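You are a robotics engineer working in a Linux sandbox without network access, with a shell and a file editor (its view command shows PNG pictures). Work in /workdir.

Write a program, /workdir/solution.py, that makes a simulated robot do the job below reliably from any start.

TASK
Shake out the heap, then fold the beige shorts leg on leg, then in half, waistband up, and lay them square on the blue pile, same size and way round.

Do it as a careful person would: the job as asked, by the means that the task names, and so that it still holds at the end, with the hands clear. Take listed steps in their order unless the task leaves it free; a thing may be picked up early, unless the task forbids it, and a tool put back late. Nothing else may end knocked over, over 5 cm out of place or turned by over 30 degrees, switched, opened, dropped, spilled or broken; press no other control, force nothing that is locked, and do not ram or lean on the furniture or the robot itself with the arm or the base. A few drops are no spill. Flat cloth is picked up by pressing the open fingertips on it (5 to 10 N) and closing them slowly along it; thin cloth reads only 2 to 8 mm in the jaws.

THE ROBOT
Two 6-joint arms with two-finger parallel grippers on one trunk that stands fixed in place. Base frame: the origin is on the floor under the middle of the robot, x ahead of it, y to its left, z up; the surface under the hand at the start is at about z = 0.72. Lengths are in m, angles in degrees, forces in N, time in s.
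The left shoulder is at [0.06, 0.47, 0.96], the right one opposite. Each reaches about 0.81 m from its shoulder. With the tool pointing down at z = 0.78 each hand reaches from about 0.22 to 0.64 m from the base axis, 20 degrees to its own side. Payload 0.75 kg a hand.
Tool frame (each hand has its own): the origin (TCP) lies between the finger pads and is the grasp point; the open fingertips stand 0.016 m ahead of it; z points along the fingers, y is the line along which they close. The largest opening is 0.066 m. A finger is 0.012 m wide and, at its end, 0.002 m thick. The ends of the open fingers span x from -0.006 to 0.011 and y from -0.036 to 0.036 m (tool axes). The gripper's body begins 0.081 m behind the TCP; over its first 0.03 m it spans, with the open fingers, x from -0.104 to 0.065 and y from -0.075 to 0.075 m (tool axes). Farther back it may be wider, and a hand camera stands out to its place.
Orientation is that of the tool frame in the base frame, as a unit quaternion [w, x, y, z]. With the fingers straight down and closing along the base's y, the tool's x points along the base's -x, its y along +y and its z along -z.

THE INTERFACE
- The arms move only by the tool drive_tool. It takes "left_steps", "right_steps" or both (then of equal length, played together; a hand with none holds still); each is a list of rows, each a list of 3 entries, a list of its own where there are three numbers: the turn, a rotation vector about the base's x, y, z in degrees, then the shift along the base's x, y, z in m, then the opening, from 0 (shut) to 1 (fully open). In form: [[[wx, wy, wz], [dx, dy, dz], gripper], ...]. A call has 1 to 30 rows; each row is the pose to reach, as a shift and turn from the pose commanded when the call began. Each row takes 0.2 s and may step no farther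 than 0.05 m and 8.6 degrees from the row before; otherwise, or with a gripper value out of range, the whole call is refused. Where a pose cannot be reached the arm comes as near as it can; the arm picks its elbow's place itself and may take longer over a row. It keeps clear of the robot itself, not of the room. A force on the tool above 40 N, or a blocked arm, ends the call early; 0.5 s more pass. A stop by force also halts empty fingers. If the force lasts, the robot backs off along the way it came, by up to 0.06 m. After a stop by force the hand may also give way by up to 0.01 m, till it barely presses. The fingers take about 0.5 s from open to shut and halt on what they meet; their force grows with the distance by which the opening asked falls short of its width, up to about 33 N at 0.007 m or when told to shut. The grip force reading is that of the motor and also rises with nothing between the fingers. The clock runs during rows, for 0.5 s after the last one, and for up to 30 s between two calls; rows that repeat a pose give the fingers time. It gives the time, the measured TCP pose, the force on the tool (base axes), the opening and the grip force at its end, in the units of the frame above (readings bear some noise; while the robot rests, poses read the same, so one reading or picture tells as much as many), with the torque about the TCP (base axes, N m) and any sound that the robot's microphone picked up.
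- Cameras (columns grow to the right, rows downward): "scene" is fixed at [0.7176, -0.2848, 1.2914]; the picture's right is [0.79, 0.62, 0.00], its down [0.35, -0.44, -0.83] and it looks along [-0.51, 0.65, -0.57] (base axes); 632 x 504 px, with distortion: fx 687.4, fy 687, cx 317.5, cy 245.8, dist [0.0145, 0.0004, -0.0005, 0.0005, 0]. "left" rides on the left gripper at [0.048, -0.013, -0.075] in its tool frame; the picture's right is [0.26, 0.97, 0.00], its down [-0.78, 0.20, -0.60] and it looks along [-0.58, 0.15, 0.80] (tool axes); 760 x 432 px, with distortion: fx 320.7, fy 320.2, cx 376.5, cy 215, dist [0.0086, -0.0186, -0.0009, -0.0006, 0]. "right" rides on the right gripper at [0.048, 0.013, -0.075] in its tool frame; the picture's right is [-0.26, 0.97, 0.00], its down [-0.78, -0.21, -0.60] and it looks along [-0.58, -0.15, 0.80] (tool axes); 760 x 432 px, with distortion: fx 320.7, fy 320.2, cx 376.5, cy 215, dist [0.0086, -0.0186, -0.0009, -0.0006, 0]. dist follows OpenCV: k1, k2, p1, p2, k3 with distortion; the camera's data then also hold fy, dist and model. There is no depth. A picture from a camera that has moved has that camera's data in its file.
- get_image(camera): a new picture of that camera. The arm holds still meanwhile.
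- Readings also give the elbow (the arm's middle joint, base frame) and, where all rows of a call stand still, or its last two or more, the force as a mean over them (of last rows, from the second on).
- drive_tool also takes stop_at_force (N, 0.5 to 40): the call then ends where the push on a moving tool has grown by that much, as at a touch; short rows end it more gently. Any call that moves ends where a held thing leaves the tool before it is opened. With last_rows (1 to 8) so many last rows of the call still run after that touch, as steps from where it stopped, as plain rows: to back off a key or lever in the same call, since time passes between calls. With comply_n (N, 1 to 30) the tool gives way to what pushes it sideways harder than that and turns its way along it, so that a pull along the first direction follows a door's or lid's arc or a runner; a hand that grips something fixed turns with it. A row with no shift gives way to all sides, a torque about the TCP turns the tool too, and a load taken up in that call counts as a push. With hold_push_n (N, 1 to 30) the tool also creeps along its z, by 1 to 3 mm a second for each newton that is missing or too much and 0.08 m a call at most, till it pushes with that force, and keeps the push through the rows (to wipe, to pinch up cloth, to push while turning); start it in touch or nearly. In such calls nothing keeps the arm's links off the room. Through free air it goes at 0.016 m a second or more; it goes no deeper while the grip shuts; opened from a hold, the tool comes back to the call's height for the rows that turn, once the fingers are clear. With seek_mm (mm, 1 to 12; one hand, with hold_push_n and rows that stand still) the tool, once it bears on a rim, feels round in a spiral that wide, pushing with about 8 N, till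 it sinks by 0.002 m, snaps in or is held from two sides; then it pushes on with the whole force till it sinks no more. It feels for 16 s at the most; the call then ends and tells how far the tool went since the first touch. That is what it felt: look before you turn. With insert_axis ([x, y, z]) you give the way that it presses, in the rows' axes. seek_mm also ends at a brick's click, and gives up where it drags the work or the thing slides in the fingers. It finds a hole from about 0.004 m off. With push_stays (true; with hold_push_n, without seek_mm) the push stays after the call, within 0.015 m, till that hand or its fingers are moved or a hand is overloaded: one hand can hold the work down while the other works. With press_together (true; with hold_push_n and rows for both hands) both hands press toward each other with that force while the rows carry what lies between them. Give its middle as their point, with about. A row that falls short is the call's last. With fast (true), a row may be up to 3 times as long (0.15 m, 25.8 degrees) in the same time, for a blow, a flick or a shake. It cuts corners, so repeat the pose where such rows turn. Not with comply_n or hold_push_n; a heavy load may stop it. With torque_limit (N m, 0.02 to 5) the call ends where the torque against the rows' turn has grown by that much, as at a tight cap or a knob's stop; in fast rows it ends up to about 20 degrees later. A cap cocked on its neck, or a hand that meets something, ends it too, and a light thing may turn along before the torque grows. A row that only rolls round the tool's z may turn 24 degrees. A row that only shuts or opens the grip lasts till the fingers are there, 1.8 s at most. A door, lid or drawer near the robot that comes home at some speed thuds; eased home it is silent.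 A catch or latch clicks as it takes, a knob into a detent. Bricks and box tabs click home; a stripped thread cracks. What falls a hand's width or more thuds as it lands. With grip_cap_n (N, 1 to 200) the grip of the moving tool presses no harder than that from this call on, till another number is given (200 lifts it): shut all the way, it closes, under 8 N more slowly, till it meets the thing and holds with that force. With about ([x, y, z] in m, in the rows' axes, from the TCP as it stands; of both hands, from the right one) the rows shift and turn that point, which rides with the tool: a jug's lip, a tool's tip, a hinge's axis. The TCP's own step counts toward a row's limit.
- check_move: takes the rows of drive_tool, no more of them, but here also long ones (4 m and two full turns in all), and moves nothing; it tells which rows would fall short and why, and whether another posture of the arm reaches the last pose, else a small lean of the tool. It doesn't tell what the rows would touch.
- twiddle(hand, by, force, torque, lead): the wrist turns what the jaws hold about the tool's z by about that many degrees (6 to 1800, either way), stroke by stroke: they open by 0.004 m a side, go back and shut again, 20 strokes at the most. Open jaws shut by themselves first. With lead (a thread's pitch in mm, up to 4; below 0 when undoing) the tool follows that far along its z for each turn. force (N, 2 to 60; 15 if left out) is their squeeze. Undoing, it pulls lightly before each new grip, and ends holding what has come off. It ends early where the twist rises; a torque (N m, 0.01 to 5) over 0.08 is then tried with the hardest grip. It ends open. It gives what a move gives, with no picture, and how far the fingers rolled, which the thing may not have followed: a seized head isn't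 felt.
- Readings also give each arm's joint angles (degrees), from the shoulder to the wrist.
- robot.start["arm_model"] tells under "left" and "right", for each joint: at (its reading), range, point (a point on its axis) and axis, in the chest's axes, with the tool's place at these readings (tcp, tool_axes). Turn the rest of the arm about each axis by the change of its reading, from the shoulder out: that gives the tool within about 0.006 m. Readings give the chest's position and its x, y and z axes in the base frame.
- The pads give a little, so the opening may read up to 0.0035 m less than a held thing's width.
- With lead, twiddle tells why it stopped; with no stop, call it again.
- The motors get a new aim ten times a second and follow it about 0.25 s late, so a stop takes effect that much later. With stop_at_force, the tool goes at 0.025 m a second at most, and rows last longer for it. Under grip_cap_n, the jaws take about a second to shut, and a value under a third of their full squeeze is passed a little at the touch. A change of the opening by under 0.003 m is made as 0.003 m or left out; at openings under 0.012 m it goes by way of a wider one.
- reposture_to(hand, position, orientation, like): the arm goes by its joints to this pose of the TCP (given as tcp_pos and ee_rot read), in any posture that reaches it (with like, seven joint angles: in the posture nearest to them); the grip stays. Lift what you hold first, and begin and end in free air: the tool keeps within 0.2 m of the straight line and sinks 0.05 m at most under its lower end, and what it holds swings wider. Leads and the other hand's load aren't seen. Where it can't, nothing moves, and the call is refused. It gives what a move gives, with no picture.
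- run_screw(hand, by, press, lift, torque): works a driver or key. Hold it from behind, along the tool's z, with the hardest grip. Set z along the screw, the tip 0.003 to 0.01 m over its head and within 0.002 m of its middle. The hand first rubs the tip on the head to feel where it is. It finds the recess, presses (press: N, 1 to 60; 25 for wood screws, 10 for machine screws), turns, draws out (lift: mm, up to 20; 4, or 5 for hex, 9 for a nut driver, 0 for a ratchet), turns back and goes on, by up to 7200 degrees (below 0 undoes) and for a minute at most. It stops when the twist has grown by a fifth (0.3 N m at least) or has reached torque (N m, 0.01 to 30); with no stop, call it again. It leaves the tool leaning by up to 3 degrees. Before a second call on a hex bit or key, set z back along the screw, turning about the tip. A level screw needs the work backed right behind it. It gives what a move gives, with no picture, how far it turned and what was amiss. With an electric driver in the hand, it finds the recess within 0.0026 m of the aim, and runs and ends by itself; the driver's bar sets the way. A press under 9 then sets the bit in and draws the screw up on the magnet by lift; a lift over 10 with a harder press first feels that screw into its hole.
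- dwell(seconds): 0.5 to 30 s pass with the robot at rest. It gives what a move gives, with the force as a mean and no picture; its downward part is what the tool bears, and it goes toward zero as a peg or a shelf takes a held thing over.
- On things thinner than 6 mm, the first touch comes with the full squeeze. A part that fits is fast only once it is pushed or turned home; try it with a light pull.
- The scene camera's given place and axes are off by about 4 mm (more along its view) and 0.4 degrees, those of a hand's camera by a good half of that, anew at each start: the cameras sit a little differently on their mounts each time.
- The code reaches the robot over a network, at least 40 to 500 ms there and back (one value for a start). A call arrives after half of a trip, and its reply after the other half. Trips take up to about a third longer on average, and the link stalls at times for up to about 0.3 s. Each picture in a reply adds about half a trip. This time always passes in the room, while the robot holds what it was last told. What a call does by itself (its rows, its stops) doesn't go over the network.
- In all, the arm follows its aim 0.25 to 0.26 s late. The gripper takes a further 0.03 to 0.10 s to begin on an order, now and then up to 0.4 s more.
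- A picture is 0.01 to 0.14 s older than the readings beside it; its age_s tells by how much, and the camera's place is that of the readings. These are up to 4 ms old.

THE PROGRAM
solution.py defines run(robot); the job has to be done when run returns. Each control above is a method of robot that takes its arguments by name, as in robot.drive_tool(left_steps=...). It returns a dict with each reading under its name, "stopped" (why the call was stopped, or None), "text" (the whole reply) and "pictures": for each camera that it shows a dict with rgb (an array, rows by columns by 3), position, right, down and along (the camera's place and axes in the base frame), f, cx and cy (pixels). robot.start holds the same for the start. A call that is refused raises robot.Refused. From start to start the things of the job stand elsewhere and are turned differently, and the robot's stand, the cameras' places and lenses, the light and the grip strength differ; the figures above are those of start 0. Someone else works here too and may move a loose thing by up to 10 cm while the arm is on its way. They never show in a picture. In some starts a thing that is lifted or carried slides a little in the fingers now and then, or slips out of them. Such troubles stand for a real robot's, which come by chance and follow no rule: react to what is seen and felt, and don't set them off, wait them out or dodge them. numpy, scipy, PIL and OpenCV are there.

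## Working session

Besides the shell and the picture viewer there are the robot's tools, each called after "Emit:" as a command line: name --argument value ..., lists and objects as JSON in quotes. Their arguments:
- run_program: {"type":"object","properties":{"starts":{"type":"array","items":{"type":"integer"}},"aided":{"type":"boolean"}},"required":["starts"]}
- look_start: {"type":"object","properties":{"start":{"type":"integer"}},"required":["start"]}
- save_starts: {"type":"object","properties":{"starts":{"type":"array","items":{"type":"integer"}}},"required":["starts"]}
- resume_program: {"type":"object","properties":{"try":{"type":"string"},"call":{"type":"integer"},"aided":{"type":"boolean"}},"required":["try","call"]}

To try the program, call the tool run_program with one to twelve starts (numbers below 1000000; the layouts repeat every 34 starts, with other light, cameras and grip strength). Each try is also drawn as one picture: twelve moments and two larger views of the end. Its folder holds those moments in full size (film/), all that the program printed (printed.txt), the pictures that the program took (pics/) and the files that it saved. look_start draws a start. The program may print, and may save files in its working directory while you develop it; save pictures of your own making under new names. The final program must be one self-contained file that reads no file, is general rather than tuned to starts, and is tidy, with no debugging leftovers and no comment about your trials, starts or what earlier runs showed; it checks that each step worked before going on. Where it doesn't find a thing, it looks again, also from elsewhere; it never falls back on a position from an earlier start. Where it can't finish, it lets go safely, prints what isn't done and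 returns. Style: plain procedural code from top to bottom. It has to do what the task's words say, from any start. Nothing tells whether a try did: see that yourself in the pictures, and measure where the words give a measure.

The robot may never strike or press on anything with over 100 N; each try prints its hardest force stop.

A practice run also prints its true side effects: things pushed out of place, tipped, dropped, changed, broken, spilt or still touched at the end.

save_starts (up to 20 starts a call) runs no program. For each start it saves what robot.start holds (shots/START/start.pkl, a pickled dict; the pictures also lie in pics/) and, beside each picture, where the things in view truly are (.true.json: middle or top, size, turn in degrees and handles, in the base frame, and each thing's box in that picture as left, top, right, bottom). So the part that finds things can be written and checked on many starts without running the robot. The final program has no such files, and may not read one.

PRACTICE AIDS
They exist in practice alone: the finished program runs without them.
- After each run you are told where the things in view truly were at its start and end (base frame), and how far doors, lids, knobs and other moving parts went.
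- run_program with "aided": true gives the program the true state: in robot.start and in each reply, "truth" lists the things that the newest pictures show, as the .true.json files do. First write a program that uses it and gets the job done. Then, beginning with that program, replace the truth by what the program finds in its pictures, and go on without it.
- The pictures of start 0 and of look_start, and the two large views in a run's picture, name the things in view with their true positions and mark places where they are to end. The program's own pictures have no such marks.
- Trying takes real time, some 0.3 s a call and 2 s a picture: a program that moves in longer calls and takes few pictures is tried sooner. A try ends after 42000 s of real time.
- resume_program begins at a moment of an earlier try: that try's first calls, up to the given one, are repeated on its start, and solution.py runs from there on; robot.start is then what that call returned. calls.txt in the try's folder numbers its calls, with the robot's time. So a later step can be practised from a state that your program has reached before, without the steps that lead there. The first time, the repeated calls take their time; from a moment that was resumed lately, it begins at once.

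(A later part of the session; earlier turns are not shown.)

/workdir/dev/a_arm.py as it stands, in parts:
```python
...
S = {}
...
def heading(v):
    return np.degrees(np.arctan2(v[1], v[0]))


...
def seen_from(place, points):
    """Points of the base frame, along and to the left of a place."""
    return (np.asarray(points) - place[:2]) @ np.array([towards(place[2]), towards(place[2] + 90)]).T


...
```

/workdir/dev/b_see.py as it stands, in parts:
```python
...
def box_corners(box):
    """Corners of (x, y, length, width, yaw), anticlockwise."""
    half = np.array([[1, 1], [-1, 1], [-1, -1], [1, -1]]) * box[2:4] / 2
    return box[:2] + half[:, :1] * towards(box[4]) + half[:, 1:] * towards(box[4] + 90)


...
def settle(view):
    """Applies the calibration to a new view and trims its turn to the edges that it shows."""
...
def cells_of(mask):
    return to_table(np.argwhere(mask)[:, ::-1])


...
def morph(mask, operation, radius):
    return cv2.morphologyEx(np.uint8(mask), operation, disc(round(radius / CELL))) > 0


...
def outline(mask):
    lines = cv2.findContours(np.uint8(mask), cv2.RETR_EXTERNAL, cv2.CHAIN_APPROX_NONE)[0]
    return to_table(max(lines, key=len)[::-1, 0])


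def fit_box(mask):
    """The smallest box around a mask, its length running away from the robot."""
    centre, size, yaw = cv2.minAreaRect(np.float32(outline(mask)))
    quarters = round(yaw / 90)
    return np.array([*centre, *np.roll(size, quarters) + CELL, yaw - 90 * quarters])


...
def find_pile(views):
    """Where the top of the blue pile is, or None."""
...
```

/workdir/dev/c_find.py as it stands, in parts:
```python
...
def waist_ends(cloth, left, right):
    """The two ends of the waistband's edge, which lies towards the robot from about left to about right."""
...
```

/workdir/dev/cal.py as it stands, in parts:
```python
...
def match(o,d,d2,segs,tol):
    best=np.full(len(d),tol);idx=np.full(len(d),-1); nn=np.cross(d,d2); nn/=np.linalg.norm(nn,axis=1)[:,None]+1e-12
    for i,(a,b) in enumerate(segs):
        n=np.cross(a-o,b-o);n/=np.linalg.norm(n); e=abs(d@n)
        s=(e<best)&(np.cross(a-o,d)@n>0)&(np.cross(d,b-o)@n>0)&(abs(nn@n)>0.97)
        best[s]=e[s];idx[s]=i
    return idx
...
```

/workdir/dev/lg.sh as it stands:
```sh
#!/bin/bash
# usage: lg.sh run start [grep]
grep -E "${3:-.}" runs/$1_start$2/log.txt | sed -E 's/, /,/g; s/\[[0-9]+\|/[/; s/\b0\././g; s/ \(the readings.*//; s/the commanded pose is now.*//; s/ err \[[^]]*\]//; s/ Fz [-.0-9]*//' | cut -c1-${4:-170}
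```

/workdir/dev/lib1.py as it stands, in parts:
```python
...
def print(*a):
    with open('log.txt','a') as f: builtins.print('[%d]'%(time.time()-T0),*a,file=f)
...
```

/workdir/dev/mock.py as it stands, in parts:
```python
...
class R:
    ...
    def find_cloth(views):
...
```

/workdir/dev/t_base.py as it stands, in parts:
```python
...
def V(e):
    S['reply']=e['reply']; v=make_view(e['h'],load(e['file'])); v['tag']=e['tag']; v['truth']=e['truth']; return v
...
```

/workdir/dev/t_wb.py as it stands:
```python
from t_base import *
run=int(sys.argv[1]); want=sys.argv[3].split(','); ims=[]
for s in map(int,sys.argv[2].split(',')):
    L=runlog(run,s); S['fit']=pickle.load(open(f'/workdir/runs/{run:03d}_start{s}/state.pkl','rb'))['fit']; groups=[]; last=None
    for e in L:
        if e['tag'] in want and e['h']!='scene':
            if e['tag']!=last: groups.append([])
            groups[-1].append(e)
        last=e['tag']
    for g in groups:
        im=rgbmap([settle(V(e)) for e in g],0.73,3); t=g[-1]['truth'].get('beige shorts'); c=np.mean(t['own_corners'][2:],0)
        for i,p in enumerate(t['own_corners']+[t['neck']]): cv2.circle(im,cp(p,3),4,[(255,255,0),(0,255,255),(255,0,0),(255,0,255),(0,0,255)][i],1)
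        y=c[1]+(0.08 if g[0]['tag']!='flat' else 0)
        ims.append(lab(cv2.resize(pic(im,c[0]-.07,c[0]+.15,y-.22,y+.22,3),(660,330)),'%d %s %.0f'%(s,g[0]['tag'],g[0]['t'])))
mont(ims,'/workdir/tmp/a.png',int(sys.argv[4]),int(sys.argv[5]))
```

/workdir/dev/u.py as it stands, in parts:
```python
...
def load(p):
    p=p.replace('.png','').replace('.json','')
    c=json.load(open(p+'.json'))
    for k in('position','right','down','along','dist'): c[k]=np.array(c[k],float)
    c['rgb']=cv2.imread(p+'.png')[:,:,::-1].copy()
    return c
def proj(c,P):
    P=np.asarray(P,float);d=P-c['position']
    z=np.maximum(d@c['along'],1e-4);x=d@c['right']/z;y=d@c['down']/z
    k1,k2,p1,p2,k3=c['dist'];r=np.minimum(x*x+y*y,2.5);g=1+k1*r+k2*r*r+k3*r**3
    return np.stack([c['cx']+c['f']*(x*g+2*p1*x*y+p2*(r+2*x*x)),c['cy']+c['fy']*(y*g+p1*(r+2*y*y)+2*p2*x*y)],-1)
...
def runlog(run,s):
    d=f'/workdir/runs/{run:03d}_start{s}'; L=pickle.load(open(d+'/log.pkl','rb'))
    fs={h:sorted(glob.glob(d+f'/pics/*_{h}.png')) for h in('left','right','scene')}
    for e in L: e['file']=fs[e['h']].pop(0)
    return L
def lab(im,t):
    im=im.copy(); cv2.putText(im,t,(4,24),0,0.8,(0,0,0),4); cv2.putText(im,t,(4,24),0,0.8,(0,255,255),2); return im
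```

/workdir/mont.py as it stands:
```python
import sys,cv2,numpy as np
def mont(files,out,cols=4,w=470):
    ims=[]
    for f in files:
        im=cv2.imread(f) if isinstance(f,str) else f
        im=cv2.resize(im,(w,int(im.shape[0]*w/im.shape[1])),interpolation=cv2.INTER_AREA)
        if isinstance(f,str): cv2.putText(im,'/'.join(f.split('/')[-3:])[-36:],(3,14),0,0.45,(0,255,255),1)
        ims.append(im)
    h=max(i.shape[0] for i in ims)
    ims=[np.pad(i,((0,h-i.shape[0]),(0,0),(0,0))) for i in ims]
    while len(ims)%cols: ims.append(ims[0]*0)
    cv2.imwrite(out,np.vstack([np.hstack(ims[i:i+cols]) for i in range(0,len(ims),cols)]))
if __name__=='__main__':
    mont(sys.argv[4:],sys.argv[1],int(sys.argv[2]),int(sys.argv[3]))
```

View /workdir/tmp/a.png

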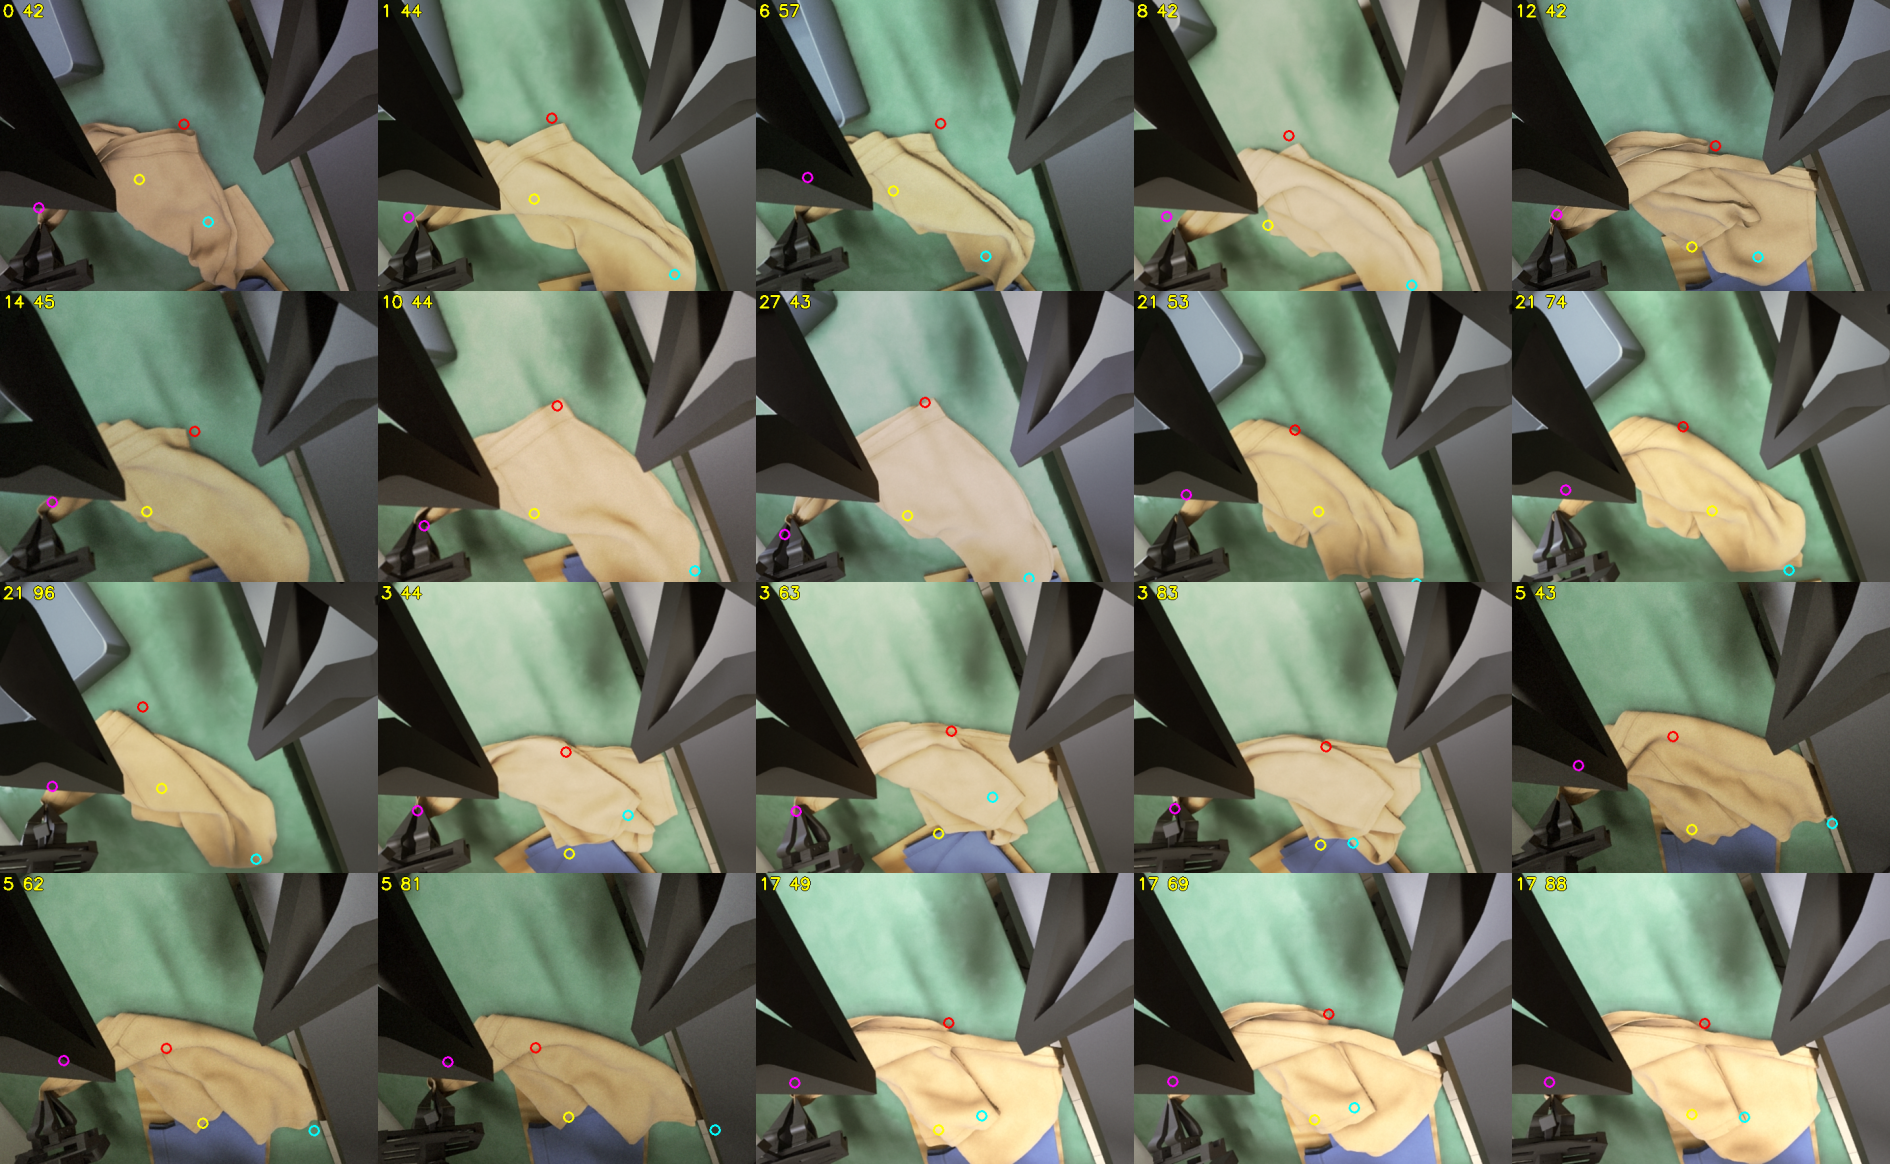

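```bash
cd /workdir; python3 - <<'E'
import sys;sys.path.insert(0,'dev')
from u import *
ims=[]
for s,tag,h,k in ((27,'spread','scene',0),(27,'spread','scene',2),(12,'spread','scene',0),(1,'spread','scene',1),(27,'flat','left',2),(12,'flat','left',1),(1,'flat','left',0),(0,'flat','left',0)):
    e=[e for e in runlog(19,s) if e['tag']==tag and e['h']==h][k]; c=load(e['file']); t=np.array(e['truth']['beige shorts']['own_corners'])
    u,v=proj(c,0.8*t[0]+0.2*t[3]).astype(int); R=130 if h=='scene' else 90
    im=np.pad(c['rgb'][:,:,::-1],((200,200),(200,200),(0,0)))[v+200-R:v+200+R,u+200-R:u+200+R]
    ims.append(lab(cv2.resize(im,(420,420),interpolation=cv2.INTER_CUBIC),'%d %s %.0f'%(s,tag,e['t'])))
mont(ims,'tmp/a.png',4,420)
E
```

```text
(no output)
```

View /workdir/tmp/a.png

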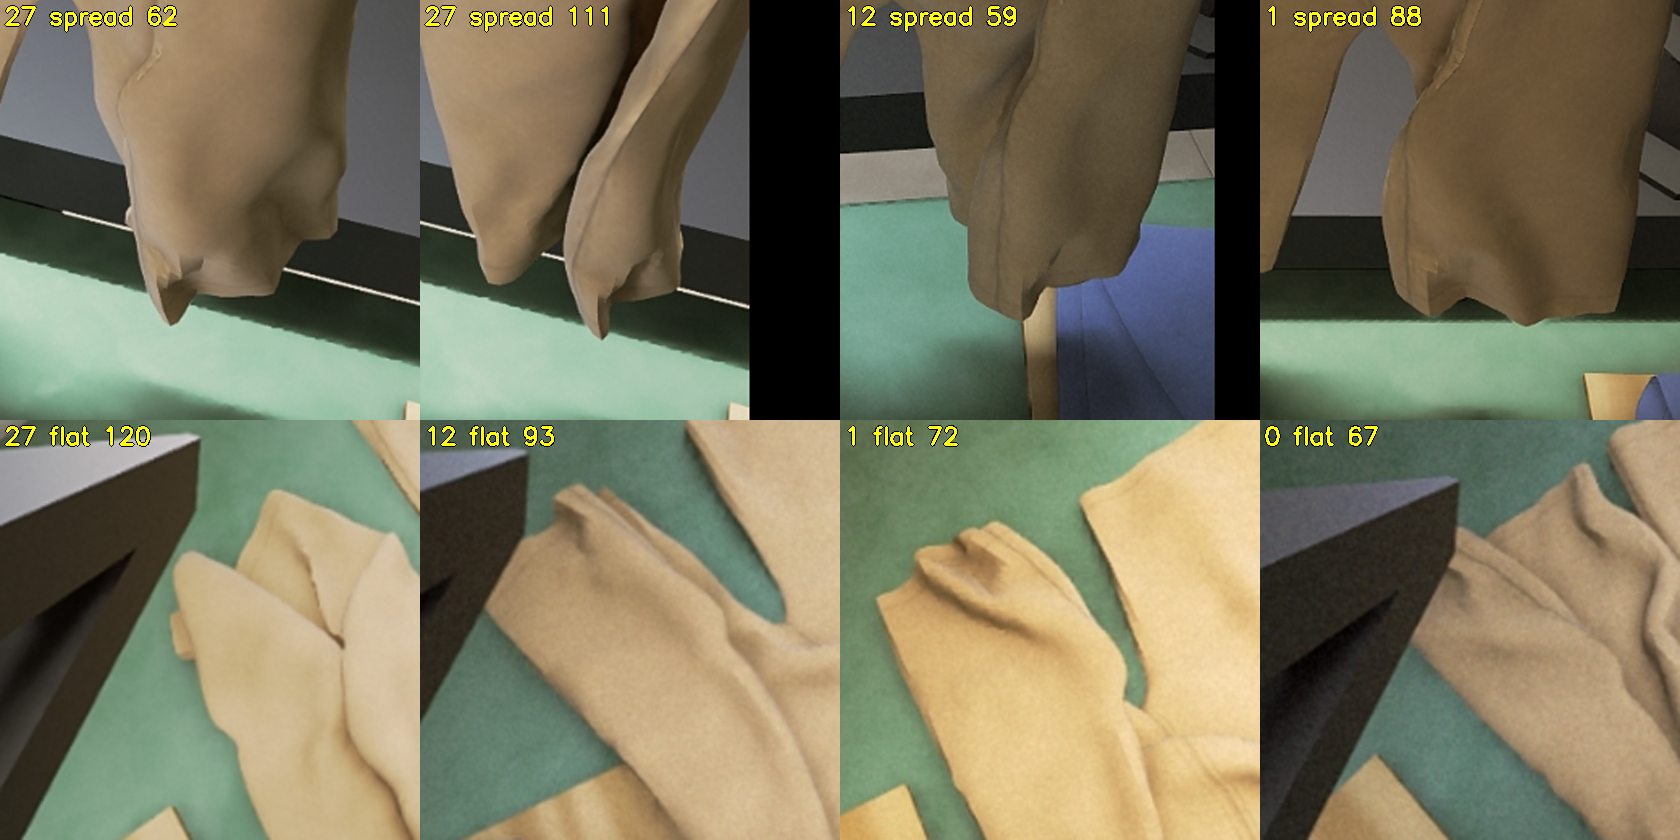

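```bash
cd /workdir; for s in 1 0 27; do echo == $s; dev/lg.sh 019 $s "\] tow|stacked" 200 | sed 's/np.float64//g'; done; cat dev/t_base.py; for s in 0 1 6 8 12 14 10 21 3 5 17 27; do echo -n "$s "; dev/lg.sh 019 $s survey 66; done
```

```text
== 1
[227.3] tow [.41,.141,-11.986] [.409,.532,-1.169] [(.0)] [.347,.288]
[244.5] towed .0 aim [.514,.477,-53.107] hand [.51,.471,.779] guess [.464,.319,-53.107] seen [.452,.323,-60.107] grip [-.007,-.007]
[248.6] towed .005 aim [.493,.61,-42.862] hand [.496,.597,.774] guess [.484,.438,-42.862] seen [.486,.428,-33.862] grip [.006,.014]
[250.4] towed .002 aim [.379,.643,-7.852] hand [.384,.634,.776] guess [.449,.479,-7.852] seen [.469,.485,-9.852] grip [-.018,.002]
[253.3] towed .005 aim [.304,.669,-.37] hand [.304,.662,.78] guess [.413,.528,-.37] seen [.415,.53,-.37] grip [-.019,.001]
[254.3] towed .004 aim [.301,.667,-.478] hand [.305,.662,.78] guess [.415,.53,-.478] seen [.415,.53,-.478] grip [-.019,.001]
[262.9] stacked [.004,-.003,3.691] .014
== 0
[170.9] tow [.426,.113,-24.5] [.411,.542,14.517] [(.012)] [.367,.251]
[185.5] towed .025 aim [.592,.487,-74.883] hand [.585,.483,.776] guess [.523,.347,-74.883] seen [.541,.347,-62.883] grip [.009,-.001]
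[189.5] towed .001 aim [.493,.629,-31.998] hand [.491,.618,.772] guess [.523,.479,-31.998] seen [.561,.485,-25.998] grip [-.011,-.013]
[191.6] towed .0 aim [.348,.613,2.143] hand [.349,.608,.78] guess [.474,.523,2.143] seen [.5,.555,12.143] grip [-.026,-.019]
[194.4] towed .022 aim [.256,.596,18.406] hand [.255,.591,.782] guess [.411,.555,18.406] seen [.419,.559,22.406] grip [-.029,-.01]
[195.4] towed .027 aim [.25,.606,19.106] hand [.249,.6,.784] guess [.411,.559,19.106] seen [.411,.563,21.106] grip [-.027,-.009]
[204.1] stacked [-.013,.015,11.589] .045
[204.1] tow [.399,.557,26.106] [.411,.542,14.517] [(.038),(.03),(.01)] [.521,.513]
[215.9] towed .011 aim [.516,.48,19.615] hand [.513,.481,.773] guess [.404,.541,19.615] seen [.406,.559,21.615] grip [-.02,-.019]
[217.0] towed .002 aim [.509,.451,15.004] hand [.505,.452,.77] guess [.409,.542,15.004] seen [.405,.556,18.004] grip [-.027,-.037]
[218.1] towed .002 aim [.507,.432,15.058] hand [.503,.435,.769] guess [.408,.544,15.058] seen [.406,.554,16.058] grip [-.03,-.049]
[225.7] stacked [-.014,.01,8.541] .034
== 27
[200.9] tow [.431,.036,-10.5] [.383,.535,-1.621] [(.0)] [.372,.188]
[215.7] towed .0 aim [.471,.44,-41.317] hand [.467,.435,.796] guess [.444,.268,-41.317] seen [.416,.278,-48.317] grip [.002,.003]
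[219.7] towed .0 aim [.455,.603,-35.259] hand [.453,.593,.79] guess [.439,.429,-35.259] seen [.457,.415,-24.259] grip [.008,.022]
[221.5] towed .002 aim [.33,.636,1.278] hand [.33,.629,.796] guess [.41,.47,1.278] seen [.43,.472,1.278] grip [-.012,.021]
[224.4] towed .003 aim [.291,.698,-1.043] hand [.291,.694,.8] guess [.385,.532,-1.043] seen [.377,.524,-4.043] grip [-.012,.024]
[225.4] towed .013 aim [.286,.7,-3.678] hand [.289,.695,.8] guess [.376,.526,-3.678] seen [.376,.526,-4.678] grip [-.015,.023]
[234.2] stacked [-.011,-.005,-1.057] .014
[234.2] tow [.372,.53,-2.678] [.383,.535,-1.621] [(.013),(.013),(.013)] [.292,.673]
[253.2] stacked [-.011,-.005,-.057] .011
import sys,time;sys.path.insert(0,'/workdir/dev')
from u import *
import os
for f in ('a_arm','b_see','c_find'):
    if os.path.exists(f'/workdir/dev/{f}.py'): exec(compile(open(f'/workdir/dev/{f}.py').read(),f'/workdir/dev/{f}.py','exec'))
def note(*a): pass
np.set_printoptions(precision=2,suppress=True,linewidth=220,legacy='1.25')
def V(e):
    S['reply']=e['reply']; v=make_view(e['h'],load(e['file'])); v['tag']=e['tag']; v['truth']=e['truth']; return v
def setup(run,s,fresh=False):
    L=runlog(run,s); f=f'/workdir/tmp/fit_{run}_{s}.pkl'
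    if os.path.exists(f) and not fresh: S['fit']=pickle.load(open(f,'rb')); return L
    W=[V(e) for e in L if e['tag'] in('start','survey')]; t=time.time()
    S['fit']={'table':guess_table(W),'scene':np.zeros(6),'left':np.zeros(12),'right':np.zeros(12)}; t0=S['fit']['table'].copy()
    calibrate(W,(0.15,0.08,0.04)); S['fit']['board']=b0=guess_board(W,fit_box(find_pile(W))); calibrate(W,(0.04,0.02))
    b=[e for e in L if e['tag']=='survey'][-1]['truth'].get('pile board'); B=S['fit']['board']
    if b: print(s,'%.1fs'%(time.time()-t),'table',S['fit']['table'].round(3),'init',((t0-S['fit']['table'])[:4]*1000).round(),'board0',((b0[:2]-b['centre'][:2])*1000).round(),'err',((B[:2]-b['centre'][:2])*1000).round(),(B[2:4]*1000).round(),round((B[4]-b['yaw']+45)%90-45,1))
    pickle.dump(S['fit'],open(f,'wb')); return L
def pic(im,x0,x1,y0,y1,k=2):
    a,b=np.round(to_cell([[x0,y0],[x1,y1]])).astype(int); a=np.maximum(a,0)
    return np.ascontiguousarray(im[a[1]*k:b[1]*k,a[0]*k:b[0]*k].transpose(1,0,2)[::-1,::-1,::-1])
def rgbmap(W,z,k=2):
    rows,cols=np.mgrid[0:MAP_SHAPE[0]*k,0:MAP_SHAPE[1]*k]/k; P=np.dstack([to_table(np.dstack([cols,rows])),np.full(rows.shape,z)]).astype(np.float32); out=np.zeros(P.shape,np.uint8)
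    for v in W[::-1]:
        uv=project(v,P).astype(np.float32); m=cv2.remap(v['kind'],uv,None,0,borderValue=HIDDEN); m=(m!=HIDDEN)&((m!=0)|(out.sum(2)==0)); out[m]=cv2.remap(v['rgb'],uv,None,1)[m]
    return out
def cp(p,k=2): return tuple(np.round(to_cell(p)*k).astype(int).tolist())
def poly(im,P,col,k=2,closed=True): cv2.polylines(im,[np.int32(np.round(to_cell(P)*k))],closed,col,1)
0 [9.6] survey .18 [-.122,.342] [.409,.543,.274,.312,13.782] [-.4,.1
1 [9.6] survey .136 [-.106,.359] [.406,.535,.274,.316,-3.066] [.1,.2
6 [15.8] survey .136 [-.006,.43] [.402,.635,.276,.317,11.634] [.4,.1
8 [9.2] survey .183 [-.176,.356] [.386,.531,.274,.312,2.064] [.7,-.2
12 [9.2] survey .182 [-.17,.225] [.397,.42,.275,.311,-10.886] [2.1,-.
14 [10.4] survey .188 [-.112,.337] [.41,.52,.27,.309,6.34] [-.8,.2,-.
10 [10.0] survey .179 [-.156,.299] [.411,.47,.272,.31,.0] [.4,.5,-.6,
21 [14.2] survey .128 [-.058,.475] [.402,.65,.274,.312,-2.726] [-.6,.
3 [10.0] survey .187 [-.31,.227] [.455,.429,.273,.308,13.87] [1.0,-.
5 [9.7] survey .186 [-.286,.16] [.44,.371,.271,.31,-21.413] [-.1,-.2
17 [10.5] survey .183 [-.238,.196] [.382,.393,.274,.312,-11.889] [-.1
27 [9.3] survey .146 [-.182,.363] [.382,.533,.276,.316,-1.332] [-1.0,
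```

```bash
cd /workdir/dev; cat > t_gap.py <<'E'
from t_base import *
def groups(run,s,want):
    L=runlog(run,s); st=pickle.load(open(f'/workdir/runs/{run:03d}_start{s}/state.pkl','rb')); S.update(st); G=[]; last=None
    for e in L:
        if e['tag']==want and e['h']!='scene':
            if e['tag']!=last: G.append([])
            G[-1].append(e)
        last=e['tag']
    return G
if __name__=='__main__':
  for run,ss in((19,(0,1,8,12,14,10,27)),(18,(0,1,14,10,3))):
    for s in ss:
      for g in groups(run,s,'flat'):
        cloth,bare=find_cloth([settle(V(e)) for e in g]); t=g[-1]['truth']['beige shorts']; c=np.array(t['own_corners'])[:,:2]
        l,r=waist_ends(cloth,c[3],c[2]); P=np.r_[(l+r)/2,heading(l-r)-90]
        q=seen_from(P,cells_of(morph(cloth,cv2.MORPH_CLOSE,0.04)&~cloth)); q=q[(q[:,0]>.15)&(abs(q[:,1])<.13)]
        o=[]
        for u in np.arange(.22,.47,.03):
            v=q[abs(q[:,0]-u)<.003,1]; o.append('%3d/%2d'%(500*(v.max()+v.min()),1000*np.ptp(v)+2) if len(v) else '   -  ')
        print(run,s,int(g[0]['t']),'neck',(1000*seen_from(P,t['neck'][:2])).astype(int),'w',int(1000*np.linalg.norm(l-r)),' '.join(o))
E
python3 t_gap.py; python3 t_wb.py 19 0,1,8,12,14,10,27 flat 4 470
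```

```text
19 0 67 neck [28 -4] w 334    -      -      -      -      -      -    52/16  51/17 -14/81
19 0 92 neck [20  2] w 368    -      -      -      -      -    28/23  36/42  59/96 -103/30
19 1 71 neck [ 71 -18] w 317    -      -    41/20  38/22  38/24  38/32  42/44  48/58  26/206
19 1 96 neck [ 8 -6] w 358    -    56/30  60/40  59/40  60/42  63/52  66/64  41/144 -118/19
19 1 124 neck [  3 -14] w 345  23/28  26/34  25/40  25/46  26/52  25/53 -80/ 3    -      -  
19 1 149 neck [ -2 -14] w 366  38/ 7  42/30  45/34  47/40  48/44  50/50  52/56    -      -  
19 8 67 neck [ 53 -18] w 326    -      -    23/20  21/22  21/25  21/34  14/34   9/43 101/ 5
19 8 92 neck [11 -9] w 358    -      -    19/21  16/30  15/40  15/53  15/63  12/70   1/234
19 8 116 neck [  2 -10] w 354    -      -    10/ 3   9/18   9/22  11/33  13/44  55/136 -73/93
19 12 67 neck [ 23 -13] w 322    -      -    50/27  48/27  44/26  42/32  41/39  40/48  71/118
19 12 92 neck [ 12 -19] w 341    -      -    41/25  42/36  41/42  41/46  44/60  46/76  31/149
19 12 117 neck [  6 -15] w 335    -      -    34/20  31/32  29/36  31/38  33/48  33/56   6/248
19 12 143 neck [  8 -10] w 341    -      -    36/22  34/32  33/32  34/34  34/40  35/44 127/ 3
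19 14 74 neck [ 60 -40] w 309    -    51/24  49/24  47/26  46/31  44/31  37/28  70/ 6    -  
19 14 100 neck [ 28 -30] w 337    -    46/27  46/38  44/40  44/50  47/64  47/74    -      -  
19 14 128 neck [ 13 -36] w 358  20/21  20/33  17/42  13/50  11/58   7/68    -      -      -  
19 10 72 neck [ 34 -32] w 341    -      -    38/16  39/24  39/28  37/30  33/28  29/26  49/76
19 27 70 neck [ 12 -15] w 321    -      -    35/20  32/32  34/46  34/60  31/70  28/82 -71/99
19 27 94 neck [ 18 -16] w 373    -      -      -     9/30   5/36   6/46   1/54  -3/62  75/51
19 27 120 neck [  0 -17] w 372    -      -    12/15  11/27  10/33  17/51  58/142 -13/ 2 -77/25
18 0 88 neck [52 -6] w 364    -      -      -    11/22  12/32  15/40  21/52 -54/ 2    -  
18 1 97 neck [49 18] w 347    -      -      -   -128/ 5    -      -      -      -      -  
18 1 123 neck [24  4] w 372    -    59/ 6    -   -84/39    -      -      -      -      -  
18 1 149 neck [ 8 -2] w 385    -      -      -    -7/32  -7/46  -8/62  -6/72    -   -53/ 2
18 14 73 neck [30  0] w 351    -      -     0/16   0/30  -1/34  -2/36  -4/22  -3/136    -  
18 10 75 neck [ 40 -28] w 353    -      -    16/17  16/32  17/44  18/56  11/68    -      -  
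18 3 72 neck [ 24 -13] w 376    -      -     9/ 7   9/28   9/36   5/38   6/44  49/139 -107/ 2
```

View /workdir/tmp/a.png

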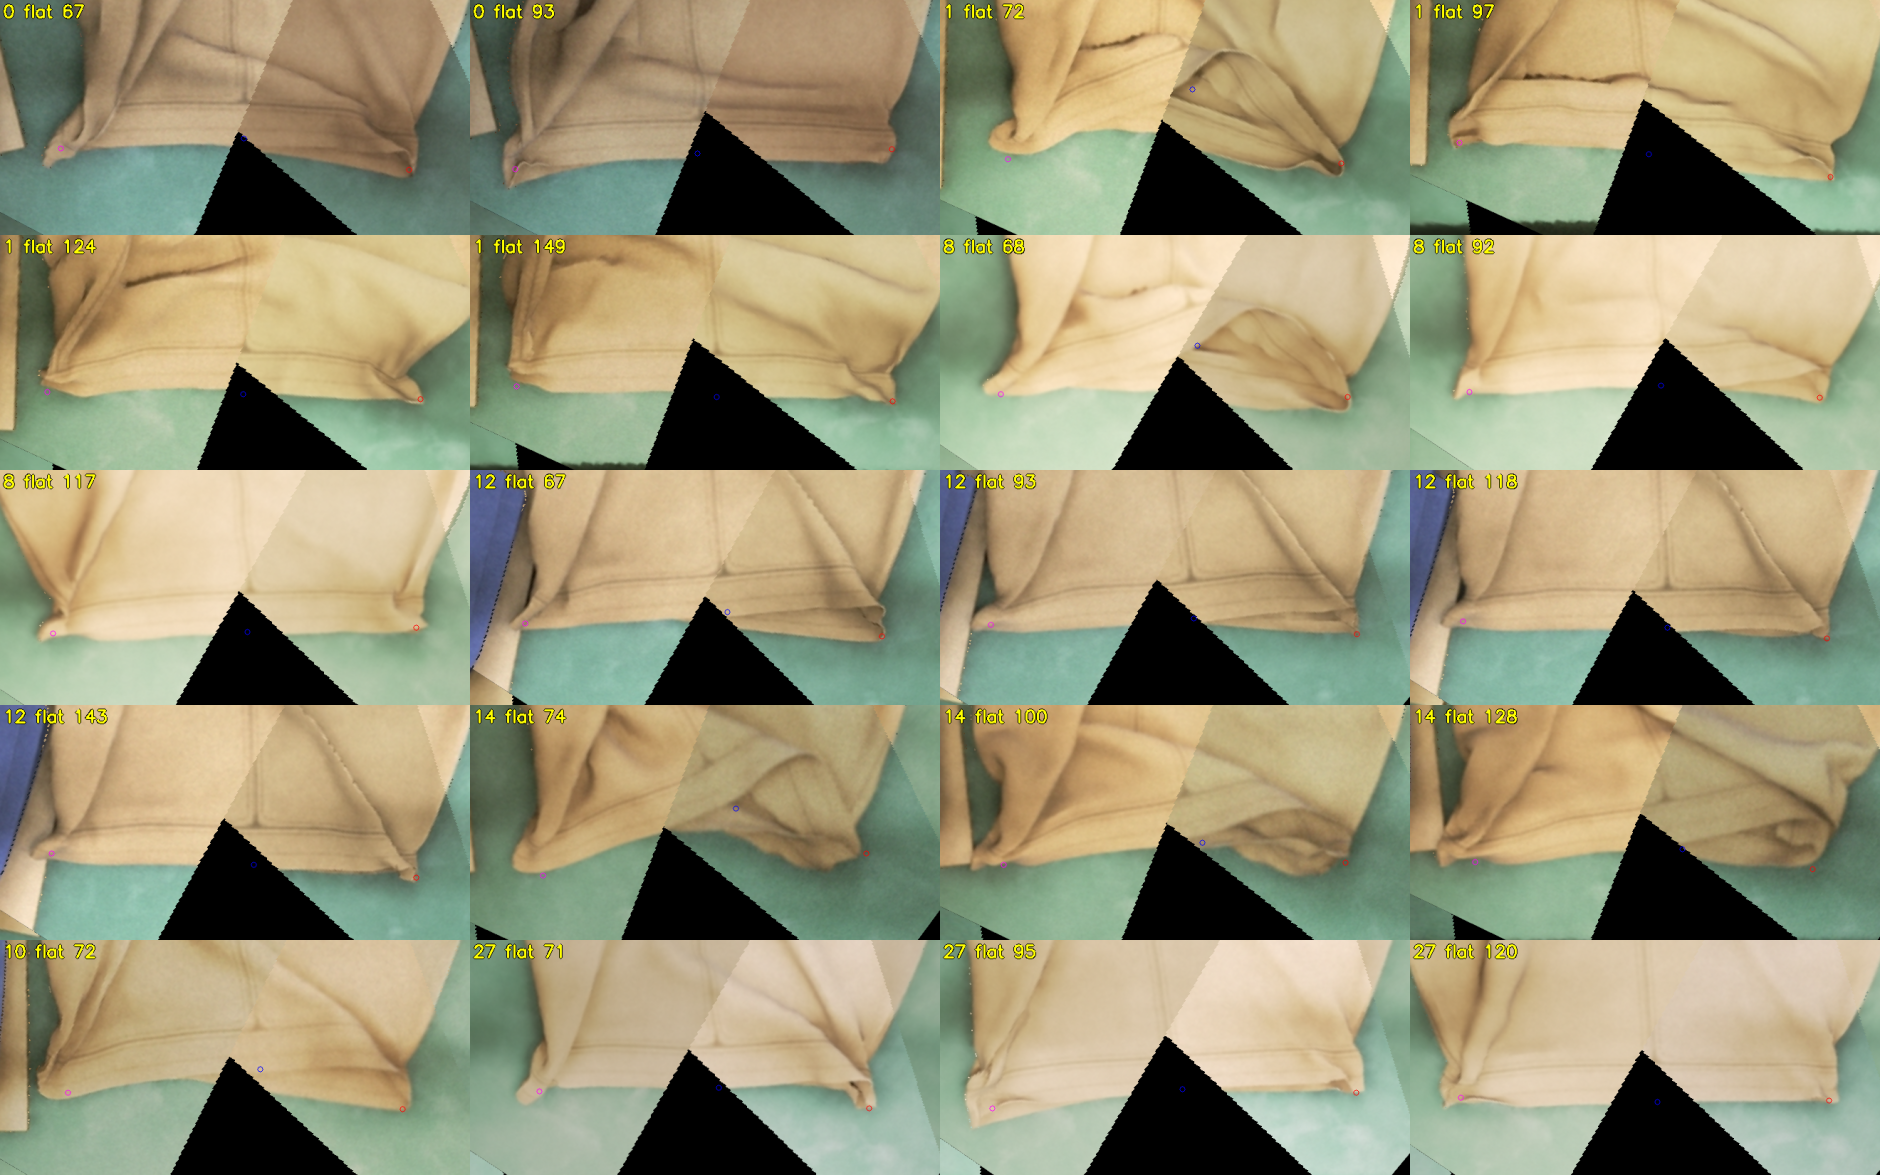

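```bash
cd /workdir; python3 - <<'E'
import re,glob,numpy as np
D={}
for f in glob.glob('runs/019_*/log.txt'):
    for l in open(f):
        m=re.match(r'\[.*?\] (low|press|shut|lift) (\w+) (\[.*?\]) err (\[.*?\]) r (\[.*?\]) Fz (\S+)',l)
        if m: D.setdefault((m[1],m[2]),[]).append(eval(m[4])+eval(m[5])+[float(m[6])])
np.set_printoptions(precision=1,suppress=True)
for k,v in D.items(): v=np.array(v); print(k,len(v),v.mean(0),v.std(0))
E
grep -B6 -A2 "STOPPED stopped" runs/019_start1/log.txt | cut -c1-150 | grep -v TRUTH | head -24; grep -B5 -A3 "held thing" runs/019_start10/log.txt runs/019_start27/log.txt -h| cut -c1-150
```

```text
('low', 'left') 49 [-0.2  0.6  1.9  0.1 -0.2  0.   4.4] [1.9 2.4 3.3 0.5 0.8 0.2 0.5]
('press', 'left') 49 [ 3.4 -2.9 -1.5  0.1 -0.   0.1 10.9] [1.6 2.  2.9 0.9 0.8 0.5 3.3]
('shut', 'left') 49 [-1.6 -2.2 -0.1 -0.   0.1  0.2  2.9] [3.2 2.8 1.  0.5 0.6 0.3 3.3]
('lift', 'left') 49 [ -4.1   2.  -10.8  -0.   -0.1   0.1  -8.5] [1.8 2.1 7.6 1.  0.7 0.3 0.7]
('low', 'right') 30 [-0.6 -1.1  1.6 -0.4  0.  -0.   4.4] [2.3 4.7 3.3 0.5 0.6 0.2 0.9]
('press', 'right') 30 [ 3.   4.2 -1.9  0.4 -1.  -0.  10.9] [1.7 1.9 2.5 0.5 0.4 0.6 1.6]
('shut', 'right') 30 [-2.6  3.9 -0.2  0.1 -0.5 -0.3  5.8] [3.4 3.  0.8 0.4 0.4 0.3 3.2]
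('lift', 'right') 30 [ -3.   -1.3 -15.9  -0.5   0.8  -0.1  -8.2] [2.4 3.4 3.8 0.5 0.6 0.3 0.9]
[590|34.9] hang W2az -142 H1 -85 H2 53
[892|43.6]    corner * [0.324, 0.028] 100 round 3.3 runs [0.102, 0.05] span 0.319
[1007|46.8] track [0.0, -2.0] 0.98
[1044|47.9] low right [0.332, 0.027, 0.766] err [-4, -8, 2] r [-0.6, 0.8, -0.3] Fz 4.7 w 48.1 g 0.1
[1106|49.6] STOPPED stopped in row 6 (right hand): the force on the tool passed its limit at 40 N (the readings are from after the stop); the commande
[1190|51.8] press right [0.337, 0.039, 0.739] err [1, 4, -4] r [-0.4, -1.0, 0.2] Fz 14.5 w 46.1 g 1.0
[1310|54.8] shut right [0.346, 0.034, 0.739] err [8, -3, -1] r [-0.0, -0.5, 0.5] Fz 8.8 w 7.2 g 3.6
--
[2415|96.9] flat [0.269, 0.347] [0.236, -0.011] 0.36 0.875
[2424|100.6] track [4.0, -2.0] 0.921
[2425|100.6] track [2.0, -4.0] 0.974
[2432|101.9] low left [0.279, 0.327, 0.765] err [1, 1, 4] r [-0.1, 0.0, 0.1] Fz 4.0 w 66.1 g 0.1
[2432|101.9] low right [0.249, 0.006, 0.763] err [0, 0, 1] r [0.3, -0.3, 0.1] Fz 3.2 w 66.1 g 0.1
[2463|103.6] STOPPED stopped in row 6 (left hand): the force on the tool passed its limit at 40 N (the readings are from after the stop); the commande
[2507|105.8] press left [0.278, 0.328, 0.736] err [0, 1, -4] r [-0.1, 0.2, -0.4] Fz 8.2 w 66.1 g 0.1
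[2507|105.8] press right [0.248, 0.005, 0.737] err [0, -1, -4] r [0.0, 0.4, -0.1] Fz 12.7 w 66.1 g 0.1
--
[4919|227.3] pile [0.409, 0.532, 0.279, 0.31, -1.169] {'name': 'folded blue shorts', 'centre': [0.401, 0.532, 0.752], 'size': [0.317, 0.278, 0.016], '
[4919|227.3] folded [0.41, 0.141, -11.986] oversize [-0.004, 0.019] gap 0.01 A [-0.02, 0.055]
[4919|227.3] tow [0.41, 0.141, -11.986] [0.409, 0.532, -1.169] [np.float64(0.0)] [0.347, 0.288]
[4929|231.3] track [2.0, -4.0] 0.978
[4935|232.4] low left [0.323, 0.29, 0.764] err [-1, 1, 3] r [-0.4, 0.1, -0.3] Fz 3.8 w 65.5 g 0.0
[4969|234.0] STOPPED stopped in row 5 (left hand): the force on the tool passed its limit at 40 N (the readings are from after the stop); the commande
[5020|236.2] press left [0.329, 0.286, 0.742] err [4, -3, 2] r [1.1, 0.3, 0.2] Fz 12.5 w 65.5 g 0.4
[1827|76.7] low right [0.291, -0.036, 0.768] err [5, 2, 7] r [-0.9, -0.7, 0.2] Fz 3.9 w 65.8 g 0.1
[1887|79.0] press left [0.305, 0.264, 0.738] err [3, -4, -2] r [-1.0, -0.5, 0.1] Fz 9.9 w 66.1 g 0.1
[1887|79.0] press right [0.291, -0.035, 0.742] err [5, 4, 2] r [0.6, -1.1, 0.4] Fz 10.2 w 65.8 g 0.1
[1940|81.0] shut left [0.323, 0.263, 0.74] err [-3, -3, 1] r [-0.3, -0.2, 0.7] Fz 7.4 w 6.1 g 11.9
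[1940|81.0] shut right [0.306, -0.035, 0.743] err [-5, 4, 0] r [0.4, -0.7, -0.5] Fz 7.0 w 3.5 g 2.9
[1999|83.3] STOPPED stopped in row 5 (right hand): the held thing left the tool; the commanded pose is now the measured one  [1, 3, 5]
[2024|84.3] lift left [0.321, 0.27, 0.777] err [-5, 4, -6] r [1.2, 0.9, 0.1] Fz -9.0 w 2.0 g 13.7
[2024|84.3] lift right [0.306, -0.043, 0.775] err [-5, -4, -12] r [-0.6, 1.3, -0.1] Fz -7.7 w 0.0 g 15.4
[2067|91.6]   TRUTH heap [[0.752, 0.198, 0.746], [0.739, -0.141, 0.736], [0.27, -0.049, 0.725], [0.292, 0.27, 0.741]] neck [0.302, 0.091, 0.725] top 0
--
[942|42.9]   TRUTH fan [[0.486, 0.186, 0.721], [0.315, 0.4, 0.762], [0.322, -0.005, 0.746], [0.616, 0.066, 0.843]] neck [0.496, -0.005, 0.745] top 0.8
[942|42.9]    corner * [0.325, -0.009] 98 round 2.6 runs [0.188, 0.074] span 0.329
[1062|46.0] track [2.0, -2.0] 0.994
[1105|47.1] low right [0.333, -0.006, 0.765] err [-3, -6, 1] r [-0.6, 0.6, -0.0] Fz 4.7 w 48.1 g 0.1
[1191|49.2] press right [0.342, 0.007, 0.742] err [6, 7, -1] r [-0.4, -1.8, 0.8] Fz 10.3 w 48.1 g 0.0
[1323|52.5] STOPPED stopped in row 5 (right hand): the held thing left the tool; the commanded pose is now the measured one  [5, 6]
[1399|54.4] shut right [0.34, 0.003, 0.741] err [3, 1, -2] r [0.2, -0.1, 0.1] Fz -4.9 w 4.2 g 33.4
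[1480|56.0] lift right [0.338, 0.002, 0.776] err [0, 0, -11] r [0.2, 0.6, 0.1] Fz -8.1 w 4.8 g 14.8
[1708|61.9] shake left [0.256, 0.262, 1.307] err [3, -8, -10] r [1.7, -0.5, -0.3] Fz -10.9 w 3.6 g 12.7
```

```bash
cd /workdir/dev; cat > t_half.py <<'E'
from t_gap import *
for run,s,k in((19,27,2),(19,8,2),(19,12,1),(18,1,2)):
    g=groups(run,s,'flat')[k]
    cloth,bare=find_cloth([settle(V(e)) for e in g]); t=g[-1]['truth']['beige shorts']; c=np.array(t['own_corners'])[:,:2]
    l,r=waist_ends(cloth,c[3],c[2]); P=np.r_[(l+r)/2,heading(l-r)-90]
    q=seen_from(P,outline(cloth)); q=cv2.approxPolyDP(np.float32(q*1000),4,True)[:,0]
    print(run,s,[tuple(p) for p in q.astype(int).tolist() if p[1]<45],'H2',(1000*seen_from(P,c[1])).astype(int))
g=groups(19,1,'pile')[0]; p=find_pile([settle(V(e)) for e in g]); b=fit_box(p); P=np.r_[box_corners(b)[1],b[4]]
print(cv2.approxPolyDP(np.float32(seen_from(P,outline(p))*1000),3,True)[:,0].astype(int).tolist())
E
python3 t_half.py
```

```text
19 27 [(473, -255), (465, -219), (471, -177), (463, -163), (463, -97), (458, -71), (466, -41), (454, -19), (298, -2), (276, 9), (290, 27), (332, 22), (-1, 26), (46, -3), (0, -55), (3, -187), (55, -185), (93, -209), (187, -244), (233, -254), (283, -254), (342, -275), (449, -271)] H2 [ 462 -256]
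19 8 [(181, -314), (363, -304), (405, -295), (433, -269), (489, -256), (485, -238), (468, -218), (460, -189), (466, -178), (458, -161), (455, -119), (460, -23), (434, -11), (306, 0), (280, 10), (296, 21), (342, 19), (0, 21), (38, -3), (2, -44), (2, -172), (62, -181), (130, -216), (193, -239), (241, -249), (293, -250), (303, -258), (331, -264), (341, -276), (321, -284), (197, -297), (183, -304)] H2 [ 473 -245]
19 12 [(482, -246), (469, -192), (471, -140), (461, -92), (459, -34), (471, -6), (463, 1), (389, 17), (287, 25), (263, 39), (5, 42), (47, 14), (7, -27), (0, -173), (41, -171), (209, -217), (287, -222), (344, -246), (402, -250)] H2 [ 476 -248]
18 1 [(5, -187), (11, -193), (47, -192), (110, -222), (221, -259), (230, -284), (263, -331), (271, -325), (270, -301), (291, -308), (334, -303), (373, -312), (391, -305), (378, -298), (382, -294), (454, -287), (495, -250), (490, -234), (500, -220), (464, -165), (476, -145), (476, -103), (493, -70), (463, -53), (356, -36), (289, -14), (293, 0), (317, 12), (452, 44), (15, 6), (35, -2), (6, -49), (0, -135)] H2 [ 459 -238]
[[187, -306], [188, -296], [202, -285], [201, -211], [230, -195], [264, -192], [272, -182], [270, -156], [277, -14], [272, -6], [246, -1], [134, -5], [50, -1], [6, -7], [1, -108], [4, -280], [38, -297], [115, -305]]
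```

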